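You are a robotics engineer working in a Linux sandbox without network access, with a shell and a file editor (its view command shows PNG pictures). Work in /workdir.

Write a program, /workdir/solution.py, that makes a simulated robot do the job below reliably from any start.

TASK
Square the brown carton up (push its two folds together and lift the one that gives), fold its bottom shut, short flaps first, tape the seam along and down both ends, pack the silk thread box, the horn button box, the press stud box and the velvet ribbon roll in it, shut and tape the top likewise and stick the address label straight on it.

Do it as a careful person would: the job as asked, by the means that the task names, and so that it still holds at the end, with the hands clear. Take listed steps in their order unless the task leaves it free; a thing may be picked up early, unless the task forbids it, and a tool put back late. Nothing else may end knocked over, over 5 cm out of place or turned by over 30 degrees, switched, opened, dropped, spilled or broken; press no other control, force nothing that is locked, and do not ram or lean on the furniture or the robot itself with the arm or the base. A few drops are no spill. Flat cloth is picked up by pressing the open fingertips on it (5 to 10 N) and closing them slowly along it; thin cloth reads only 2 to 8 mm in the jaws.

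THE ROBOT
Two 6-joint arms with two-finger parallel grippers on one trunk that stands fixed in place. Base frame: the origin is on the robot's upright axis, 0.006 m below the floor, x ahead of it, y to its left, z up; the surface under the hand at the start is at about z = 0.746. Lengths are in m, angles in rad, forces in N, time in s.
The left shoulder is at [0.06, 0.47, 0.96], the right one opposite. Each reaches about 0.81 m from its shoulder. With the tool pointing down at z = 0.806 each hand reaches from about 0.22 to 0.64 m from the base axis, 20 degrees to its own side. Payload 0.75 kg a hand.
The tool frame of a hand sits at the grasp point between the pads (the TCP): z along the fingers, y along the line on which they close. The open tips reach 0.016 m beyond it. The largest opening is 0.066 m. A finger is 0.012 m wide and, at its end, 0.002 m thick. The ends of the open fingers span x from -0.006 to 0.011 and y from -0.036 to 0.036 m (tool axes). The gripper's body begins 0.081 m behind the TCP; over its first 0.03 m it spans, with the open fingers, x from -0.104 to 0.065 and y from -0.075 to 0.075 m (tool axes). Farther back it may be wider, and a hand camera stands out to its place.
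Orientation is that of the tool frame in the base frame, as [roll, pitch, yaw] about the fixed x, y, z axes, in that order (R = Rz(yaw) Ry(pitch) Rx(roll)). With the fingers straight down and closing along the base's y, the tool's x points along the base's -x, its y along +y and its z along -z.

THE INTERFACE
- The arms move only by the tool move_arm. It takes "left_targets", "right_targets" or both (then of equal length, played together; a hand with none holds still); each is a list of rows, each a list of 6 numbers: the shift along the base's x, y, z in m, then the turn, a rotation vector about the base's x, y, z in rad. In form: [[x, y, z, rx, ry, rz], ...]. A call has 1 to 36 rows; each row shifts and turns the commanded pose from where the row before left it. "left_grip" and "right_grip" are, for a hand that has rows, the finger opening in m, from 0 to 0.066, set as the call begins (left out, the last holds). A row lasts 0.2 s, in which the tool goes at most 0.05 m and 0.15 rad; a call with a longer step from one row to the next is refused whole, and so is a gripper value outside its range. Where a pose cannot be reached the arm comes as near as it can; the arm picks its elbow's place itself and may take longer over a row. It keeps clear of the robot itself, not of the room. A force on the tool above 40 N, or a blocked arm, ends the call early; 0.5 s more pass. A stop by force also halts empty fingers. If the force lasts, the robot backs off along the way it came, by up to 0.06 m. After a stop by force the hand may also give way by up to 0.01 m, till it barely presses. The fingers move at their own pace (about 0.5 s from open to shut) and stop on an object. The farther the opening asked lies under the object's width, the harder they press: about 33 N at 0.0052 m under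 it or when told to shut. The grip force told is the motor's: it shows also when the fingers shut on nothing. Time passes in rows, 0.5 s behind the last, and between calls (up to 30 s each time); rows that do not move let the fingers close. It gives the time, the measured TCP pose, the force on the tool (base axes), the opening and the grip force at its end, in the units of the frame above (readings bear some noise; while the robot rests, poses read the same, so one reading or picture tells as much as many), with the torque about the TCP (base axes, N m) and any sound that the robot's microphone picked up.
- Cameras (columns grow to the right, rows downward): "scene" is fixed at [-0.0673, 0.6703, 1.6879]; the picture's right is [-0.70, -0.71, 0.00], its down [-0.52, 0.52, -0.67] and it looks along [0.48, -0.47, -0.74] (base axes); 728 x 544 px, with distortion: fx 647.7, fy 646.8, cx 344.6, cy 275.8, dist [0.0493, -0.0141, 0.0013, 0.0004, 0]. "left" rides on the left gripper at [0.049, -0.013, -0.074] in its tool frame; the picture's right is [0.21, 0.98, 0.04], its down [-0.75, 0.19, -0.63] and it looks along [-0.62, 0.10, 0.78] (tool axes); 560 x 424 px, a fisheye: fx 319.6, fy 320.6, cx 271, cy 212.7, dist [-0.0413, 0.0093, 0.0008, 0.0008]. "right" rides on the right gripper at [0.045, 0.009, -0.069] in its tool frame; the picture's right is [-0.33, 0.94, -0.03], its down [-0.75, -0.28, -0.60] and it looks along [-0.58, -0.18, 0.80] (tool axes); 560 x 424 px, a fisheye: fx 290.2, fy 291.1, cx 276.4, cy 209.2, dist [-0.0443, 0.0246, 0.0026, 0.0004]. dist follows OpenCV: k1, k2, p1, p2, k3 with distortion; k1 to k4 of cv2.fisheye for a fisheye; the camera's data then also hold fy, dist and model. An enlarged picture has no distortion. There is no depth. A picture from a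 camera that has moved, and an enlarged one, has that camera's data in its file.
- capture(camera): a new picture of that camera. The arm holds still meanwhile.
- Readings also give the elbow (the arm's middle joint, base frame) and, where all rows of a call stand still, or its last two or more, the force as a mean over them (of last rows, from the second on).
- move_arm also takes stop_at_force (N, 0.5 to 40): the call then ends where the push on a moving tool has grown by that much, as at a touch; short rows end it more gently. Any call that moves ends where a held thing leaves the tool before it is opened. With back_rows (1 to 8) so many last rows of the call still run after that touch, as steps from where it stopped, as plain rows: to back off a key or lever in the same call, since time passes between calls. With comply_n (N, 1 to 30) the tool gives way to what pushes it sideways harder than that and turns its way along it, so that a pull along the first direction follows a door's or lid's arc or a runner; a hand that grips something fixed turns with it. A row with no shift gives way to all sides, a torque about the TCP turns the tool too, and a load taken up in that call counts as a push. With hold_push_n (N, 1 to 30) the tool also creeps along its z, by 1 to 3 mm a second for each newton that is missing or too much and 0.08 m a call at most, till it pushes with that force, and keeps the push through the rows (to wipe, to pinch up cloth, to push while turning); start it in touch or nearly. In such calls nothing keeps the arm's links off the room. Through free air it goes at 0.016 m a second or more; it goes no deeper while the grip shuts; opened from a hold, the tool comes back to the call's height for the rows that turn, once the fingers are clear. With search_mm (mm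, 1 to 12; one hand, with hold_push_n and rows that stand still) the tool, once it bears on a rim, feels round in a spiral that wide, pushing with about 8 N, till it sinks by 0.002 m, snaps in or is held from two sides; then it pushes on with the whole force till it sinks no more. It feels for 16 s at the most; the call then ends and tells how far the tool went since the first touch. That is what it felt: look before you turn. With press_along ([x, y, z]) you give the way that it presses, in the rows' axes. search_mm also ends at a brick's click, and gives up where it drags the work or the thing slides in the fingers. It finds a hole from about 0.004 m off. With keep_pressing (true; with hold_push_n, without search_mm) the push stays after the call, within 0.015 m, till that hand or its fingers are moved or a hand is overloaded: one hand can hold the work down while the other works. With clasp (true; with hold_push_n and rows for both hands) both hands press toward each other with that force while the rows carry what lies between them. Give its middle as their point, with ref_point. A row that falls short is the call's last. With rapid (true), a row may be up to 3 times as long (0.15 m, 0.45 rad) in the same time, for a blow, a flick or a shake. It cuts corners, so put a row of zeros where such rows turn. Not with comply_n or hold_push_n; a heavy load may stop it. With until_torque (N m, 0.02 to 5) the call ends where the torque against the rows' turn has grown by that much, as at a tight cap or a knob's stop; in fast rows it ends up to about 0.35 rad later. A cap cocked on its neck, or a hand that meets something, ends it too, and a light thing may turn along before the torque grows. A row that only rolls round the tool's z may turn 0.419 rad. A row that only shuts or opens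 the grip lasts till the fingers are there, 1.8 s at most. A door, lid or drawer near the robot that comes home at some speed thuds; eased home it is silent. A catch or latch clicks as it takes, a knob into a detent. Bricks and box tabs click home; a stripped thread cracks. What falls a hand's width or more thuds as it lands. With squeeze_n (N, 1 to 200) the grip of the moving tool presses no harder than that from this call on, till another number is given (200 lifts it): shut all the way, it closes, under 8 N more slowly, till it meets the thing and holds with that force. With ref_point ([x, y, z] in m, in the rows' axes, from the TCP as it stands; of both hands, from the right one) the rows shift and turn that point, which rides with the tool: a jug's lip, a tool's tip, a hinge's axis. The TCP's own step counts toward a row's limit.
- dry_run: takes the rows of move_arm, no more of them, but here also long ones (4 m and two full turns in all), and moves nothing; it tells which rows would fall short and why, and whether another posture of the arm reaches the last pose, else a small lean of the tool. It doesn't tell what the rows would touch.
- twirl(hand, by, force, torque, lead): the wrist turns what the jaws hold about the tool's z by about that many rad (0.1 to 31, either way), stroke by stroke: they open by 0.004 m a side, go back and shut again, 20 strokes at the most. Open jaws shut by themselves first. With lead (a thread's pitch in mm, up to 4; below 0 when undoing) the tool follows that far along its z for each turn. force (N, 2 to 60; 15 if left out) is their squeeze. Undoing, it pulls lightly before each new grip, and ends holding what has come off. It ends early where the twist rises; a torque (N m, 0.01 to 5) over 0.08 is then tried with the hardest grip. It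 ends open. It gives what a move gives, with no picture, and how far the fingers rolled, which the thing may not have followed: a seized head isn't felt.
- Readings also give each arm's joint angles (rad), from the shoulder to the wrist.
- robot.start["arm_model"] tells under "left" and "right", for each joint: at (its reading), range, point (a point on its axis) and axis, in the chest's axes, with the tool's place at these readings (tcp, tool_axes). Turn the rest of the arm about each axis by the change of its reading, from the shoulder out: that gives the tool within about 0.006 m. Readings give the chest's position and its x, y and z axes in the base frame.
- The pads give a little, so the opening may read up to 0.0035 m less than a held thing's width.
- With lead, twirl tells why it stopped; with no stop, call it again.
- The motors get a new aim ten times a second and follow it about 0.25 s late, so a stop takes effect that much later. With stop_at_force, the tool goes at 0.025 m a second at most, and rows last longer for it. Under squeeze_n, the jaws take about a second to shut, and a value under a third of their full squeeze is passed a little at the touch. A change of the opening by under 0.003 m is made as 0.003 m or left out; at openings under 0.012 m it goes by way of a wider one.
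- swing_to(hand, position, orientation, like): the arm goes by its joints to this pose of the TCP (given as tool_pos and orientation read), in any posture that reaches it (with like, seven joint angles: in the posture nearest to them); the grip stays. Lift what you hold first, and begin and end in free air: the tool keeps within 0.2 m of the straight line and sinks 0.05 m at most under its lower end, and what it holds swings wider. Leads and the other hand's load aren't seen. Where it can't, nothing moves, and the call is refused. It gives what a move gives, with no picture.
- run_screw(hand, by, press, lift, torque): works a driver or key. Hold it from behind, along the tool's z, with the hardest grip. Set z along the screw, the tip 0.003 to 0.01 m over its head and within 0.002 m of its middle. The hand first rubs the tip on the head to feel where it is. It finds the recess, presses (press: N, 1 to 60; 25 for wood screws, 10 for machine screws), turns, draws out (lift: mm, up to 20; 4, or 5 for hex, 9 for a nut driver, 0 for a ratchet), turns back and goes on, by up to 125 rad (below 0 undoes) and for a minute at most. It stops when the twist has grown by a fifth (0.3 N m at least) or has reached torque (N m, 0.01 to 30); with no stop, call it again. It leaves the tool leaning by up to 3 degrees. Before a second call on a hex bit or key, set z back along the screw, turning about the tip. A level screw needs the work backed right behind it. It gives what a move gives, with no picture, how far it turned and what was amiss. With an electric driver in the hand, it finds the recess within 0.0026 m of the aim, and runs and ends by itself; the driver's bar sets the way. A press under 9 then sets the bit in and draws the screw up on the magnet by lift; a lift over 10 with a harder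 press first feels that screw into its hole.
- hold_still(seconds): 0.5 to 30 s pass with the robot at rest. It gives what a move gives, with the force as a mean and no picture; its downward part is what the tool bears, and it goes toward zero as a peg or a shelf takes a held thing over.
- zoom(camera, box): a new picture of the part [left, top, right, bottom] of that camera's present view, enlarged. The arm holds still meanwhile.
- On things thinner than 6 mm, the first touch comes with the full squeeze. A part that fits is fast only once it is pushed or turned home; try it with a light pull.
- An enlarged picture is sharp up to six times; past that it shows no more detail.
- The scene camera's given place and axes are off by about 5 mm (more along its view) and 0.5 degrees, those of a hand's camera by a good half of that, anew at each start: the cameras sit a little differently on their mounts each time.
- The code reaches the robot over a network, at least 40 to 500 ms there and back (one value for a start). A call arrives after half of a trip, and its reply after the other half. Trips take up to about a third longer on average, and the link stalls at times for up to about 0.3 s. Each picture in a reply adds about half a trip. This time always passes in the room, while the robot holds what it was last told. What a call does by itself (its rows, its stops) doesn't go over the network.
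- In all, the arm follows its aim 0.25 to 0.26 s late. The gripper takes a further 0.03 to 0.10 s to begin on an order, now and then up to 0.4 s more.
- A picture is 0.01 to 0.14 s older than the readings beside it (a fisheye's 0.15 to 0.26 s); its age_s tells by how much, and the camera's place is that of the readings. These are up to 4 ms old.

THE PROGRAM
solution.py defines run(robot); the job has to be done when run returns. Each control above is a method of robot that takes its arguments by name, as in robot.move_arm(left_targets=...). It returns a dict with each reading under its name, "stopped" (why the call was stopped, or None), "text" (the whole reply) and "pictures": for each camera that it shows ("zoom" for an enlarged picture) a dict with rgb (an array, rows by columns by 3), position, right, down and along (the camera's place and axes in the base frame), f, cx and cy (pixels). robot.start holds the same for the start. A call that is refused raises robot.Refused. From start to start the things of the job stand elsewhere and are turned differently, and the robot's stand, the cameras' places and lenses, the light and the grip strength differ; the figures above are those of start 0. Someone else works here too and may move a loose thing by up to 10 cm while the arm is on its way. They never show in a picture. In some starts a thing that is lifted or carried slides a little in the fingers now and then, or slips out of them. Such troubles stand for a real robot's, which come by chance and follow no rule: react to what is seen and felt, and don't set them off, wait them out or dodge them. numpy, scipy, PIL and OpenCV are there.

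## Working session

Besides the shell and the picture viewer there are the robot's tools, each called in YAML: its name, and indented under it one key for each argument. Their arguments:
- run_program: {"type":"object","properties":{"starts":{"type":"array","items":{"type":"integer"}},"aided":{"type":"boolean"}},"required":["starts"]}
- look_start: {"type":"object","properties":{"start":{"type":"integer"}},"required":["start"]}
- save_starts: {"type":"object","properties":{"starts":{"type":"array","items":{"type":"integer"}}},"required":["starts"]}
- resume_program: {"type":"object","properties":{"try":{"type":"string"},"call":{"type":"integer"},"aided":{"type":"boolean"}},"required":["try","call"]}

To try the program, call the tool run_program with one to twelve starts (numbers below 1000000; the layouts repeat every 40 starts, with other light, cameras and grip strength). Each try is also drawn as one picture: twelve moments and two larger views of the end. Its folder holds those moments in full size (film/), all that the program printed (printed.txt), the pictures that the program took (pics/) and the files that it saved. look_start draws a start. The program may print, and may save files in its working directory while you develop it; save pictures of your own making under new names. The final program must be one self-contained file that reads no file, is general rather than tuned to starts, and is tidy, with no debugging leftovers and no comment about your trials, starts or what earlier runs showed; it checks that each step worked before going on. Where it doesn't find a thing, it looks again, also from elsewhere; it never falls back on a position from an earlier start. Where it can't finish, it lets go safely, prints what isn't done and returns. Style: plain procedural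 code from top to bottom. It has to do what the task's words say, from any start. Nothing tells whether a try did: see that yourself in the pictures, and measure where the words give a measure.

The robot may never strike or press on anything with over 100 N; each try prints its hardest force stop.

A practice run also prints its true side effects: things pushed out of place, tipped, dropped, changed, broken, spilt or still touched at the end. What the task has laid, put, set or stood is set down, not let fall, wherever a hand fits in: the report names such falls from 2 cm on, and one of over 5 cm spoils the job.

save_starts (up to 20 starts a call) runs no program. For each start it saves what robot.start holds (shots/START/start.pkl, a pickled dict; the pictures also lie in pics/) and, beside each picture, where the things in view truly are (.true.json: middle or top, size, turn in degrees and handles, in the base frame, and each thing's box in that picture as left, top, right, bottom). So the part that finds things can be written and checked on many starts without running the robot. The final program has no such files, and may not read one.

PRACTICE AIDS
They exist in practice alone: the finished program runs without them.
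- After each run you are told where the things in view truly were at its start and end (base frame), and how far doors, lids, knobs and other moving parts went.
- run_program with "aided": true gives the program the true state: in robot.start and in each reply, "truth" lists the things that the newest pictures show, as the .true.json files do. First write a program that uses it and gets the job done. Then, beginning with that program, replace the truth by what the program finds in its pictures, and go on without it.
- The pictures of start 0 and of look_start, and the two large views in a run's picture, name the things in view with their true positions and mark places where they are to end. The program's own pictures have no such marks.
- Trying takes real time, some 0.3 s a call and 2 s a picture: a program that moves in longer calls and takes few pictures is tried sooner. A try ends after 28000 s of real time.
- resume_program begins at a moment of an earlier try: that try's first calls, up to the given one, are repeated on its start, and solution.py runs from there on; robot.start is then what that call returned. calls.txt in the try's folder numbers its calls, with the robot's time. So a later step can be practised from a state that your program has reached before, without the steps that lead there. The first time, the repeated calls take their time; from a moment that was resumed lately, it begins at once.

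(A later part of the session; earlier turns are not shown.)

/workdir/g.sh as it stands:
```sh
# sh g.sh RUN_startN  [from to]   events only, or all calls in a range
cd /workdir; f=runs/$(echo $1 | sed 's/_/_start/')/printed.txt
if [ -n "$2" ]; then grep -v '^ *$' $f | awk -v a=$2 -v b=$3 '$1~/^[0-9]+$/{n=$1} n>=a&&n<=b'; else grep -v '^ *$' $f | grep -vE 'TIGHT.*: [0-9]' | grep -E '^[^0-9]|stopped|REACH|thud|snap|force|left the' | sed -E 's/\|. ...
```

run_program:
  starts: [12,13,3,0]
  aided: true

```text
start 12: the program ran to its end; ended at 1733 s after 806 calls; force stops 0; side effects: none; picture: runs/097_start12/film.png
truly, at the start (base frame, m): brown carton middle [0.421, -0.134, 0.763], turned -100.0 degrees; silk thread box middle [0.321, 0.074, 0.777], turned 40.0 degrees; brown carton inside top [0.377, -0.126, 0.84], turned -100.0 degrees; horn button box middle [0.391, 0.228, 0.776], turned 178.0 degrees; press stud box middle [0.424, 0.124, 0.774], turned -109.0 degrees; velvet ribbon roll middle [0.396, 0.045, 0.776], turned 115.0 degrees; address label middle [0.534, 0.075, 0.836], turned -100.0 degrees; brown carton left bottom flap middle [0.342, -0.089, 0.769], turned to 0.0 degrees (shut 90.0, open 0.0); brown carton front bottom flap middle [0.333, -0.118, 0.763], turned to 0.0 degrees (shut 90.0, open 0.0); brown carton left wall middle [0.426, -0.104, 0.769], turned to 2.0 degrees (shut 90.0, open 0.0); brown carton back bottom flap middle [0.307, -0.266, 0.772], turned to 0.0 degrees (shut 90.0, open 0.0); black project board middle [0.403, -0.207, 0.755], turned -100.0 degrees; brown carton back wall middle [0.395, -0.281, 0.772], turned to 178.0 degrees (shut 90.0, open 0.0); brown carton left top flap middle [0.51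, -0.119, 0.769], turned to 0.0 degrees (shut 90.0, open 0.0); brown carton front top flap middle [0.508, -0.149, 0.763], turned to 0.0 degrees (shut 90.0, open 0.0); brown carton back top flap middle [0.482, -0.297, 0.772], turned to 0.0 degrees (shut 90.0, open 0.0)
truly, at the end (base frame, m): brown carton middle [0.46, -0.115, 0.814], turned -53.0 degrees; address label middle [0.386, -0.146, 0.866], turned -143.0 degrees; brown carton back top flap middle [0.367, -0.184, 0.864], turned to 90.3 degrees (shut 90.0, open 0.0); brown carton back wall middle [0.337, -0.207, 0.814], turned to 90.2 degrees (shut 90.0, open 0.0); brown carton right top flap middle [0.439, -0.216, 0.86], turned to 90.0 degrees (shut 90.0, open 0.0); brown carton left top flap middle [0.357, -0.106, 0.86], turned to 90.0 degrees (shut 90.0, open 0.0); brown carton front top flap middle [0.429, -0.138, 0.864], turned to 90.3 degrees (shut 90.0, open 0.0); brown carton right wall middle [0.462, -0.247, 0.814], turned to 89.8 degrees (shut 90.0, open 0.0); brown carton left wall middle [0.335, -0.076, 0.814], turned to 89.8 degrees (shut 90.0, open 0.0); red tape gun middle [0.356, -0.524, 0.79], turned -1.0 degrees; black project board middle [0.403, -0.207, 0.755], turned -100.0 degrees
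truly, parts that move: brown carton left bottom flap turns from 90 (shut) to 0 (open) degrees: 0 at the start, 0 to 141.3 on the way, 89.7 at the end; brown carton front bottom flap turns from 90 (shut) to 0 (open) degrees: 0 at the start, -1.5 to 90.3 on the way, 90 at the end; brown carton left wall turns from 90 (shut) to 0 (open) degrees: 2 at the start, 2 to 135 on the way, 89.8 at the end; brown carton back bottom flap turns from 90 (shut) to 0 (open) degrees: 0 at the start, -1.9 to 90.3 on the way, 90 at the end; brown carton back wall turns from 90 (shut) to 0 (open) degrees: 178 at the start, 45 to 178 on the way, 90.2 at the end; brown carton left top flap turns from 90 (shut) to 0 (open) degrees: 0 at the start, -46.4 to 138.3 on the way, 90 at the end; brown carton front top flap turns from 90 (shut) to 0 (open) degrees: 0 at the start, -55.8 to 90.3 on the way, 90.3 at the end; brown carton back top flap turns from 90 (shut) to 0 (open) degrees: 0 at the start, -63.8 to 90.3 on the way, 90.3 at the end

start 13: the program ran to its end; ended at 1792 s after 780 calls; force stops 0; side effects: none; picture: runs/097_start13/film.png
truly, at the start (base frame, m): brown carton middle [0.415, -0.335, 0.761], turned -105.0 degrees; silk thread box middle [0.339, -0.075, 0.774], turned -119.0 degrees; brown carton inside top [0.372, -0.323, 0.838], turned -105.0 degrees; horn button box middle [0.375, 0.029, 0.773], turned -15.0 degrees; press stud box middle [0.444, -0.028, 0.771], turned -82.0 degrees; velvet ribbon roll middle [0.395, -0.15, 0.772], turned -38.0 degrees; address label middle [0.548, -0.138, 0.834], turned -105.0 degrees; brown carton back wall middle [0.375, -0.479, 0.77], turned to 178.0 degrees (shut 90.0, open 0.0); black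 project board middle [0.39, -0.405, 0.753], turned -105.0 degrees; brown carton back bottom flap middle [0.29, -0.455, 0.77], turned to 0.0 degrees (shut 90.0, open 0.0); brown carton left wall middle [0.423, -0.306, 0.767], turned to 2.0 degrees (shut 90.0, open 0.0); brown carton back top flap middle [0.461, -0.503, 0.77], turned to 0.0 degrees (shut 90.0, open 0.0); brown carton front bottom flap middle [0.33, -0.311, 0.761], turned to 0.0 degrees (shut 90.0, open 0.0); brown carton left bottom flap middle [0.341, -0.283, 0.767], turned to 0.0 degrees (shut 90.0, open 0.0); brown carton front top flap middle [0.501, -0.358, 0.761], turned to 0.0 degrees (shut 90.0, open 0.0); brown carton left top flap middle [0.505, -0.328, 0.767], turned to 0.0 degrees (shut 90.0, open 0.0)
truly, at the end (base frame, m): brown carton middle [0.405, -0.198, 0.811], turned -53.0 degrees; address label middle [0.332, -0.227, 0.864], turned -143.0 degrees; brown carton back top flap middle [0.313, -0.268, 0.862], turned to 90.3 degrees (shut 90.0, open 0.0); brown carton back wall middle [0.282, -0.29, 0.811], turned to 90.4 degrees (shut 90.0, open 0.0); brown carton right top flap middle [0.384, -0.3, 0.858], turned to 90.0 degrees (shut 90.0, open 0.0); brown carton left top flap middle [0.303, -0.189, 0.858], turned to 90.0 degrees (shut 90.0, open 0.0); brown carton front top flap middle [0.374, -0.221, 0.862], turned to 90.3 degrees (shut 90.0, open 0.0); brown carton right wall middle [0.407, -0.33, 0.811], turned to 89.6 degrees (shut 90.0, open 0.0); brown carton left wall middle [0.28, -0.158, 0.811], turned to 89.6 degrees (shut 90.0, open 0.0); black project board middle [0.391, -0.405, 0.753], turned -105.0 degrees; brown carton front bottom flap middle [0.374, -0.221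, 0.761], turned to 90.0 degrees (shut 90.0, open 0.0)
truly, parts that move: brown carton back wall turns from 90 (shut) to 0 (open) degrees: 178 at the start, 45 to 178 on the way, 90.4 at the end; brown carton back bottom flap turns from 90 (shut) to 0 (open) degrees: 0 at the start, -2.2 to 90.4 on the way, 90 at the end; brown carton left wall turns from 90 (shut) to 0 (open) degrees: 2 at the start, 2 to 135 on the way, 89.6 at the end; brown carton back top flap turns from 90 (shut) to 0 (open) degrees: 0 at the start, -57.2 to 90.4 on the way, 90.3 at the end; brown carton front bottom flap turns from 90 (shut) to 0 (open) degrees: 0 at the start, -1.9 to 90.3 on the way, 90 at the end; brown carton left bottom flap turns from 90 (shut) to 0 (open) degrees: 0 at the start, 0 to 142.1 on the way, 89.7 at the end; brown carton front top flap turns from 90 (shut) to 0 (open) degrees: 0 at the start, -62.9 to 90.3 on the way, 90.3 at the end; brown carton left top flap turns from 90 (shut) to 0 (open) degrees: 0 at the start, -49.5 to 142.1 on the way, 90 at the end

start 3: the program ran to its end; ended at 817 s after 372 calls; force stops 0; side effects: none; picture: runs/097_start3/film.png
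truly, at the start (base frame, m): brown carton middle [0.525, -0.159, 0.76], turned -88.0 degrees; silk thread box middle [0.387, 0.015, 0.774], turned -145.0 degrees; brown carton inside top [0.48, -0.16, 0.837], turned -88.0 degrees; horn button box middle [0.391, 0.123, 0.773], turned 69.0 degrees; press stud box middle [0.481, 0.133, 0.771], turned -160.0 degrees; velvet ribbon roll middle [0.485, 0.036, 0.772], turned -160.0 degrees; address label middle [0.591, 0.069, 0.834], turned -88.0 degrees; brown carton left bottom flap middle [0.439, -0.132, 0.767], turned to 0.0 degrees (shut 90.0, open 0.0); brown carton front bottom flap middle [0.436, -0.162, 0.76], turned to 0.0 degrees (shut 90.0, open 0.0); brown carton back bottom flap middle [0.441, -0.312, 0.769], turned to 0.0 degrees (shut 90.0, open 0.0); brown carton left wall middle [0.524, -0.129, 0.767], turned to 2.0 degrees (shut 90.0, open 0.0); black project board middle [0.522, -0.234, 0.752], turned -88.0 degrees; brown carton back wall middle [0.53, -0.309, 0.769], turned to 178.0 degrees (shut 90.0, open 0.0); brown carton left top flap middle [0.608, -0.125, 0.767], turned to 0.0 degrees (shut 90.0, open 0.0); brown carton front top flap middle [0.613, -0.155, 0.76], turned to 0.0 degrees (shut 90.0, open 0.0); brown carton back top flap middle [0.619, -0.305, 0.769], turned to 0.0 degrees (shut 90.0, open 0.0)
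truly, at the end (base frame, m): brown carton middle [0.378, -0.217, 0.885], turned -57.0 degrees; silk thread box middle [0.363, 0.254, 0.762], turned 180.0 degrees; brown carton inside top [0.442, -0.174, 0.93], turned -57.0 degrees; horn button box middle [0.391, 0.123, 0.773], turned 69.0 degrees; press stud box middle [0.481, 0.133, 0.771], turned -160.0 degrees; velvet ribbon roll middle [0.485, 0.036, 0.772], turned -160.0 degrees; address label middle [0.591, 0.069, 0.834], turned -88.0 degrees; brown carton left bottom flap middle [0.404, -0.115, 0.932], turned to 90.0 degrees (shut 90.0, open 0.0); brown carton left wall middle [0.382, -0.083, 0.885], turned to 91.6 degrees (shut 90.0, open 0.0); brown carton back bottom flap middle [0.472, -0.149, 0.935], turned to 90.3 degrees (shut 90.0, open 0.0); brown carton front bottom flap middle [0.41, -0.196, 0.935], turned to 90.3 degrees (shut 90.0, open 0.0); brown carton back wall middle [0.504, -0.128, 0.885], turned to 88.4 degrees (shut 90.0, open 0.0); brown carton right bottom flap middle [0.478, -0.23, 0.932], turned to 90.0 degrees (shut 90.0, open 0.0); brown carton left top flap middle [0.382, -0.083, 0.8], turned to 0.0 degrees (shut 90.0, open 0.0); brown carton back top flap middle [0.504, -0.128, 0.796], turned to 0.0 degrees (shut 90.0, open 0.0); brown carton front top flap middle [0.379, -0.216, 0.796], turned to 1.6 degrees (shut 90.0, open 0.0)
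truly, parts that move: brown carton left bottom flap turns from 90 (shut) to 0 (open) degrees: 0 at the start, 0 to 139.4 on the way, 90 at the end; brown carton front bottom flap turns from 90 (shut) to 0 (open) degrees: 0 at the start, -1.3 to 90.3 on the way, 90.3 at the end; brown carton back bottom flap turns from 90 (shut) to 0 (open) degrees: 0 at the start, -2.1 to 90.3 on the way, 90.3 at the end; brown carton left wall turns from 90 (shut) to 0 (open) degrees: 2 at the start, 2 to 135 on the way, 91.6 at the end; brown carton back wall turns from 90 (shut) to 0 (open) degrees: 178 at the start, 45 to 178 on the way, 88.4 at the end; brown carton left top flap turns from 90 (shut) to 0 (open) degrees: 0 at the start, 0 to 0 on the way, 0 at the end; brown carton front top flap turns from 90 (shut) to 0 (open) degrees: 0 at the start, 0 to 8 on the way, 1.6 at the end; brown carton back top flap turns from 90 (shut) to 0 (open) degrees: 0 at the start, -3.3 to 1.4 on the way, 0 at the end

start 0: the program ran to its end; ended at 804 s after 322 calls; force stops 0; side effects: none; picture: runs/097_start0/film.png
truly, at the start (base frame, m): brown carton middle [0.551, -0.187, 0.76], turned -87.0 degrees; silk thread box middle [0.355, -0.164, 0.775], turned 58.0 degrees; brown carton inside top [0.507, -0.189, 0.836], turned -87.0 degrees; horn button box middle [0.329, 0.082, 0.774], turned -88.0 degrees; press stud box middle [0.527, 0.143, 0.772], turned -30.0 degrees; velvet ribbon roll middle [0.408, -0.018, 0.772], turned 62.0 degrees; address label middle [0.551, 0.016, 0.833], turned -90.0 degrees; brown carton back bottom flap middle [0.472, -0.342, 0.769], turned to 0.0 degrees (shut 90.0, open 0.0); black project board middle [0.469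, -0.283, 0.752], turned -90.0 degrees; brown carton front bottom flap middle [0.462, -0.192, 0.76], turned to 0.0 degrees (shut 90.0, open 0.0); brown carton back wall middle [0.56, -0.336, 0.769], turned to 178.0 degrees (shut 90.0, open 0.0); brown carton left bottom flap middle [0.464, -0.162, 0.766], turned to 0.0 degrees (shut 90.0, open 0.0); brown carton left wall middle [0.549, -0.156, 0.766], turned to 2.0 degrees (shut 90.0, open 0.0); brown carton back top flap middle [0.649, -0.331, 0.769], turned to 0.0 degrees (shut 90.0, open 0.0); red tape gun middle [0.476, -0.604, 0.787], turned 10.0 degrees; brown carton front top flap middle [0.64, -0.181, 0.76], turned to 0.0 degrees (shut 90.0, open 0.0)
truly, at the end (base frame, m): brown carton middle [0.363, -0.245, 0.884], turned -53.0 degrees; silk thread box middle [0.411, 0.076, 0.775], turned 90.0 degrees; brown carton inside top [0.424, -0.198, 0.929], turned -53.0 degrees; horn button box middle [0.329, 0.082, 0.774], turned -88.0 degrees; press stud box middle [0.527, 0.143, 0.772], turned -30.0 degrees; velvet ribbon roll middle [0.327, 0.21, 0.76], turned -178.0 degrees; address label middle [0.551, 0.016, 0.833], turned -90.0 degrees; brown carton front bottom flap middle [0.387, -0.226, 0.958], turned to 53.1 degrees (shut 90.0, open 0.0); brown carton left bottom flap middle [0.382, -0.144, 0.933], turned to 87.3 degrees (shut 90.0, open 0.0); brown carton right bottom flap middle [0.465, -0.253, 0.933], turned to 87.3 degrees (shut 90.0, open 0.0); brown carton back bottom flap middle [0.461, -0.17, 0.959], turned to 52.2 degrees (shut 90.0, open 0.0); brown carton left wall middle [0.359, -0.113, 0.884], turned to 89.7 degrees (shut 90.0, open 0.0); brown carton right wall middle [0.489, -0.283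, 0.884], turned to 89.7 degrees (shut 90.0, open 0.0); brown carton front top flap middle [0.363, -0.244, 0.796], turned to 1.4 degrees (shut 90.0, open 0.0); brown carton back wall middle [0.485, -0.152, 0.884], turned to 90.3 degrees (shut 90.0, open 0.0); brown carton left top flap middle [0.359, -0.113, 0.8], turned to 0.0 degrees (shut 90.0, open 0.0)
truly, parts that move: brown carton back bottom flap turns from 90 (shut) to 0 (open) degrees: 0 at the start, -1.8 to 90.3 on the way, 52.2 at the end; brown carton front bottom flap turns from 90 (shut) to 0 (open) degrees: 0 at the start, -1.4 to 90.3 on the way, 53.1 at the end; brown carton back wall turns from 90 (shut) to 0 (open) degrees: 178 at the start, 45 to 178 on the way, 90.3 at the end; brown carton left bottom flap turns from 90 (shut) to 0 (open) degrees: 0 at the start, 0 to 142.8 on the way, 87.3 at the end; brown carton left wall turns from 90 (shut) to 0 (open) degrees: 2 at the start, 2 to 135 on the way, 89.7 at the end; brown carton back top flap turns from 90 (shut) to 0 (open) degrees: 0 at the start, -0.7 to 2.3 on the way, -0.3 at the end; brown carton front top flap turns from 90 (shut) to 0 (open) degrees: 0 at the start, -0.1 to 4.6 on the way, 1.4 at the end; brown carton left top flap turns from 90 (shut) to 0 (open) degrees: 0 at the start, 0 to 0 on the way, 0 at the end
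```

```bash
cd /workdir; for r in 3 0; do echo == $r; sh g.sh 097_$r | tail -50; done
```

```text
== 3
STAGE survey at 0
 board q0.65/1388 21s 
 y q0.67/2964 board [-5,2,-2] zero [14,3,5,-52,26,-29] [-13,-2,-1,37,26,-9] 26s 
STAGE things at 94
 gun q0.80/109 [0,-2,0] 0 
 label q0.56/108 [1,-4,-1] 
 good q0.73/185 silk [0,-4,-2] 0 [0,0,0] t 0 
 good q0.77/136 horn [0,-4,-2] 0 [0,0,0] t 0 
 good q0.73/175 press [0,-4,-2] 0 [0,0,0] t 0 
 good q0.74/107 velve [0,-4,-2] 0 [2,2,1] t 0 
STAGE square at 120
 flat q0.68/178 [-2,-2,0] 
 ASIDE silk 
 good q0.73/183 silk [1,-4,-2] 0 [1,0,0] t 0 
 SLIDE [-49,17,0] 0
 flat q0.75/323 [-1,-2,0] miss [4,4,0] 0 
 flat q0.68/191 [-1,-3,0] 
 lying q0.58/972 [-1,-3,0] -3 
STAGE stand at 173
 lying q0.58/976 [-1,-3,0] -3 
STAGE brace at 187
 carton q0.58/993 [-1,-2] 2 at [6,-4] 0 sh -1 fl 0 6(0) 1 -1 
STAGE seal1 at 201
 carton q0.58/983 [0,-3] 4 at [8,-7] 1 sh -2 fl 0 28 1 1 
 carton q0.58/977 [0,-3] 3 at [7,-1] 1 sh -3 fl -3 48(53) -0 63 
 carton q0.51/593 [0,-3] 3 at [14,0] 3 sh 1 fl 86(90) 90 84 90 
 gun q0.81/211 [0,-2,0] 0 
 roller q0.42/135 [-3,-1,0] [5,-1,0] slip [-1,1,0] 
296 R[530 -292 1164] e[1 0 -11] F[-8 -2 -10] g21.8 heard: snap 
Trouble: stopped in row 25 (right hand): the held thing left the tool; the commanded pose is now the measured one
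298 R[568 -592 952] e[0 0 0] F[-4 2 -2] stopped in row 25 (right hand): the held thing left the tool; the commanded pose is now the measured one heard: thud 
 carton q0.51/910 [0,-1] 2 at [17,3] 3 sh 2 fl 77(90) 89 72(90) 84(90) 
 carton q0.43/684 [1,-3] 4 at [16,1] 3 sh 1 fl 76(90) 89 70(90) 82(90) 
 gun q0.85/182 [-1,-2,0] -1 
 DRAG gun [-88,13,0] -46
Trouble: there is no room to drag the tape gun
 carton q0.49/882 [0,-2] 2 at [17,1] 3 sh 2 fl 86(90) 89 72(90) 87 
 carton q0.46/650 [1,-3] 3 at [17,0] 3 sh 1 fl 76(90) 89 70(90) 87(90) 
 DRAG gun [-88,13,0] -46
Trouble: there is no room to drag the tape gun
 carton q0.50/917 [0,-2] 2 at [17,0] 3 sh 2 fl 77(90) 89 72(90) 84(90) 
 carton q0.47/655 [2,-2] 3 at [17,-2] 4 sh 0 fl 76(90) 89 73(90) 86(90) 
 DRAG gun [-88,13,0] -46
Trouble: there is no room to drag the tape gun
GAVE UP seal1
END 372 817
== 0
STAGE survey at 0
 board q0.51/1336 21s 
 y q0.46/2689 board [-5,-2,-3] zero [14,-2,0,-52,18,-61] [3,4,1,-26,30,-4] 26s 
STAGE things at 92
 gun q0.76/230 [0,-1,0] 0 
 label q0.55/79 [3,-2,0] 
 good q0.75/103 silk [1,-1,0] 0 [-1,-1,0] t 0 
 good q0.89/42 horn [3,-4,-1] 0 [-3,-3,-2] t 0 
 good q0.76/159 press [2,-3,0] -1 [0,0,0] t 0 
 good q0.87/39 velve [1,-1,0] 0 [1,1,0] t 0 
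STAGE square at 120
 flat q0.53/217 [-1,-2,0] 
 ASIDE silk 
 good q0.79/162 silk [0,0,2] 0 [-1,-1,0] t 0 
 good q0.71/143 silk [1,-1,2] -1 [-1,-1,0] t 0 
 ASIDE velve
 good q0.76/88 velve [0,-2,1] 0 [1,1,0] t 0 
 SLIDE [-117,9,0] -4
 flat q0.72/325 [0,-1,0] miss [4,3,0] 1 
 flat q0.72/196 [-1,-1,0] 
 lying q0.60/766 [1,-3,1] -8 
STAGE stand at 199
 lying q0.60/766 [1,-3,1] -8 
STAGE brace at 214
 carton q0.57/718 [1,0] 1 at [10,-7] 0 sh -4 fl 2 1 1 -1 
STAGE seal1 at 228
 carton q0.58/714 [3,-2] 3 at [14,-10] 1 sh -5 fl 9(1) 28 0 1 
 carton q0.57/652 [2,-1] 2 at [15,-6] 1 sh -3 fl -2 56 -1 55 
 carton q0.44/358 [1,1] 4 at [18,-3] 3 sh 1 fl 78(90) 91 49(53) 90 
Trouble: the flaps don't lie flat
 carton q0.50/617 [3,-1] 3 at [16,-6] 4 sh -1 fl 64(52) 85 49(53) 89 
Trouble: a flap was missed
 carton q0.51/618 [2,-1] 2 at [30,-22] 1 sh -1 fl 64(52) 84(87) 50(53) 89 
Trouble: there is no room to drag the carton
 carton q0.51/619 [2,-1] 2 at [31,-22] 2 sh -1 fl 64(52) 84(87) 50(53) 89 
Trouble: there is no room to drag the carton
GAVE UP seal1
END 322 803
```

View /workdir/runs/097_start12/film.png

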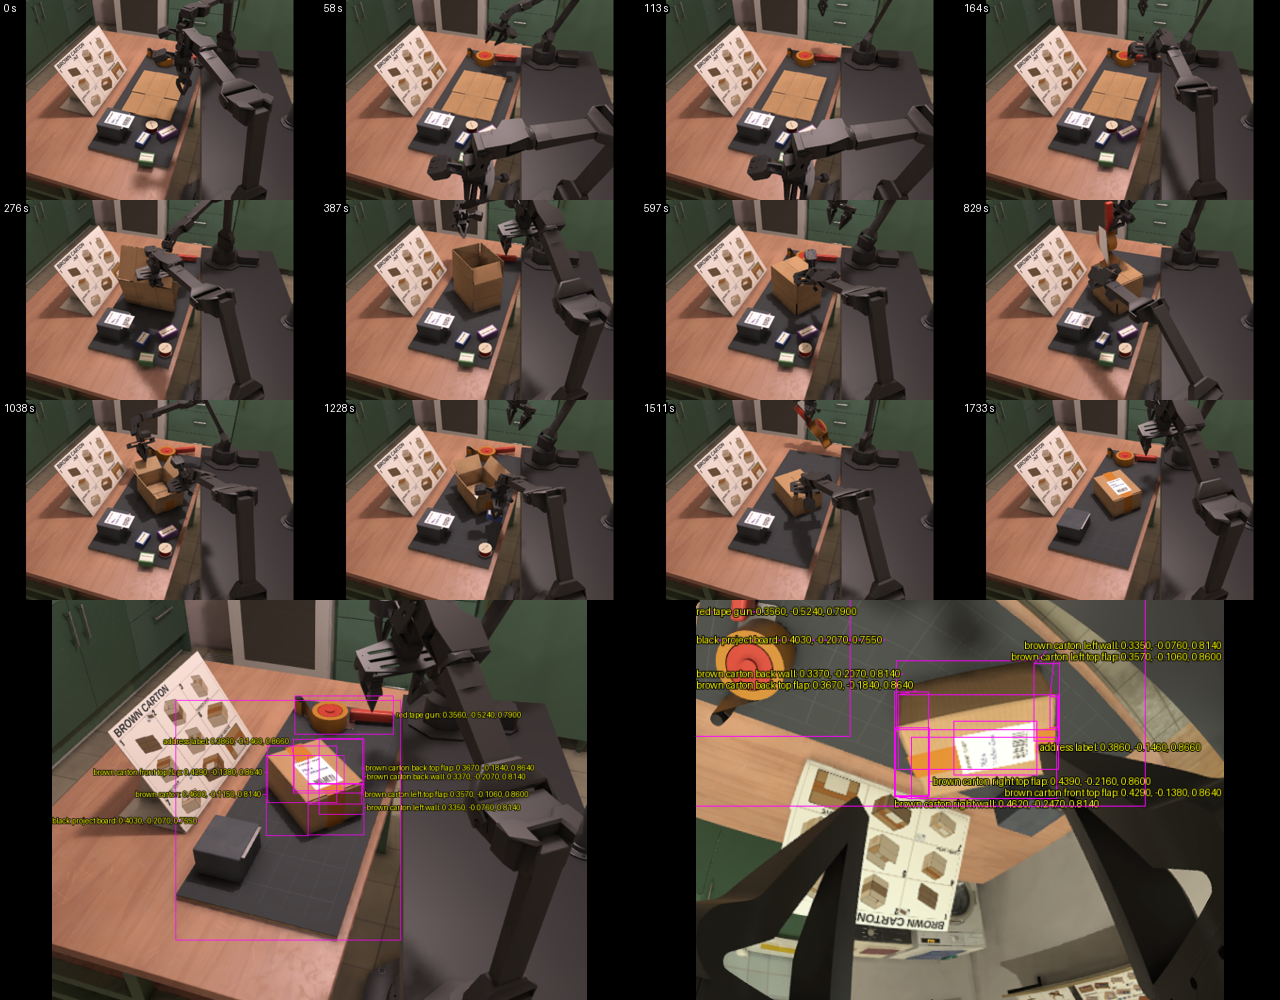

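```bash
cd /workdir && sh g.sh 097_3 292 312; echo; sh g.sh 097_0 250 285; ls runs/097_start3/v3* runs/097_start0/v2[6-9]*
```

```text
292 R[338 -8 1043] e[-12 9 3] 2d F[-2 14 -1] g22.2 | W92 c[378,-212,885] y-57 FT=8 
293 R[350 -29 1058] e[-15 11 9] 4d F[-3 16 5] g22.2 
294 R[363 -46 1067] e[-14 12 14] 4d F[-3 15 7] g22.6 
295 R[349 -22 1050] e[-5 1 -4] F[-3 -7 -4] g21.8 
296 R[530 -292 1164] e[1 0 -11] F[-8 -2 -10] g21.8 heard: snap 
297 L[465 -72 968] e[2 1 -2] F[12 -10 -2] | W92 c[379,-212,885] y-57 FT=8 
Trouble: stopped in row 25 (right hand): the held thing left the tool; the commanded pose is now the measured one
298 R[568 -592 952] e[0 0 0] F[-4 2 -2] stopped in row 25 (right hand): the held thing left the tool; the commanded pose is now the measured one heard: thud 
300 R[568 -592 952] e[0 0 0] F[-4 2 -2] 
302 L[465 -72 967] e[0 0 0] F[2 0 0] 
303 R[568 -592 950] e[0 0 -3] F[0 0 2] 
304 R[264 -301 1099] e[1 0 2] F[4 3 4] g65.9 
305 L[465 -72 960] e[0 0 -7] F[-3 3 1] 
306 L[260 114 1209] e[1 -1 -5] F[3 -4 3] g65.5 | W92 c[379,-212,885] y-57 
 carton q0.51/910 [0,-1] 2 at [17,3] 3 sh 2 fl 77(90) 89 72(90) 84(90) 
311 L[420 -81 1016] e[1 2 2] F[-8 12 -2] g65.5 
312 L[418 -84 1009] e[0 -1 -6] F[4 -5 4] g65.5 

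250 L[384 -29 992] e[0 -1 -1] F[2 -1 2] g36.3 
251 L[419 -73 979] e[0 1 -3] F[-6 8 1] g36.3 
 TIGHT push the left flap: 8 (1s)
252 L[420 -74 980] e[0 1 -3] F[-6 7 1] g2.4 | W87 c[345,-224,885] y-53 LB=58 RB=53 
253 R[383 -99 1035] e[-1 1 2] F[-4 -6 -3] 
254 R[385 -100 902] e[2 0 3] F[2 -1 8] | W88 c[346,-224,884] y-53 LB=142 RB=53 
 TIGHT push the right flap: 14 (1s)
256 R[381 -102 1032] e[-2 -1 -1] F[0 0 -4] | W87 c[346,-224,884] y-53 LB=96 RB=53 
257 R[437 -258 1030] e[0 1 -3] F[2 1 2] | W87 c[346,-224,884] y-53 LB=95 RB=53 
258 R[426 -239 922] e[1 1 2] F[2 0 7] | W87 c[346,-224,884] y-53 LB=87 RB=102 
259 L[388 -99 962] e[5 3 5] 3d F[-3 13 6] g3.3 | W87 c[349,-228,884] y-51 BB=52 LB=86 RB=107 
261 L[395 -93 973] e[-1 0 0] F[2 -7 0] g2.4 | W88 c[350,-230,885] y-50 BB=34 LB=86 RB=107 
262 R[439 -258 1033] e[1 1 -1] F[-10 -3 -4] | W88 c[350,-230,886] y-51 BB=34 LB=86 RB=87 
263 L[396 -92 973] e[1 1 0] F[2 -6 0] g2.4 | W88 c[351,-230,886] y-51 BB=34 LB=86 RB=87 
265 R[294 -207 1032] e[2 1 -1] F[5 4 2] | W89 c[351,-230,886] y-51 BB=34 LB=86 RB=87 
266 R[354 -159 940] e[4 6 15] 2d F[2 -2 20] | W89 c[355,-227,884] y-52 BB=32 
267 L[399 -86 972] e[1 -1 -2] F[7 -13 -1] g2.4 | c[354,-227,885] y-52 BB=33 FT=3 
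268 L[399 -85 973] e[1 0 0] F[5 -9 -4] g20.4 | c[354,-227,884] y-52 BB=28 FT=3 
269 L[358 -43 980] e[0 -2 -2] F[4 -8 -3] g20.4 
270 L[355 -82 1230] e[1 0 -3] F[-5 8 -4] g66.0 
271 L[349 -98 1196] e[-1 -1 -13] F[-5 8 -4] g66.0 
272 L[381 -89 1013] e[0 1 0] F[-8 13 -5] g66.0 
273 L[361 -107 945] e[5 1 12] F[3 -1 10] g66.0 | c[354,-227,884] y-52 BB=78 FT=3 
274 L[359 -106 936] e[9 -9 43] 6d F[7 -10 22] g66.0 | c[354,-227,884] y-52 FT=3 
275 R[293 -209 1031] e[1 -1 -3] F[1 2 -4] | c[352,-229,884] y-52 FB=53 FT=5 
276 R[237 -313 1094] e[0 1 -2] F[2 0 -5] g66.0 | c[351,-229,884] y-52 FB=53 FT=4 
 carton q0.44/358 [1,1] 4 at [18,-3] 3 sh 1 fl 78(90) 91 49(53) 90 
Trouble: the flaps don't lie flat
282 R[237 -313 1094] e[0 0 -2] F[2 1 -3] g66.0 
284 L[353 -91 984] e[1 1 2] F[7 -12 1] g66.0 | c[349,-231,884] y-51 BB=52 FB=53 FT=4 LB=87 RB=87 
285 L[345 -57 1064] e[0 1 2] F[0 1 -4] g66.0 
runs/097_start0/v280_carton.jpg
runs/097_start0/v291_carton.jpg
runs/097_start3/v310_carton.jpg
runs/097_start3/v320_carton.jpg
runs/097_start3/v325_gun.jpg
runs/097_start3/v336_carton.jpg
runs/097_start3/v346_carton.jpg
runs/097_start3/v357_carton.jpg
runs/097_start3/v367_carton.jpg
```

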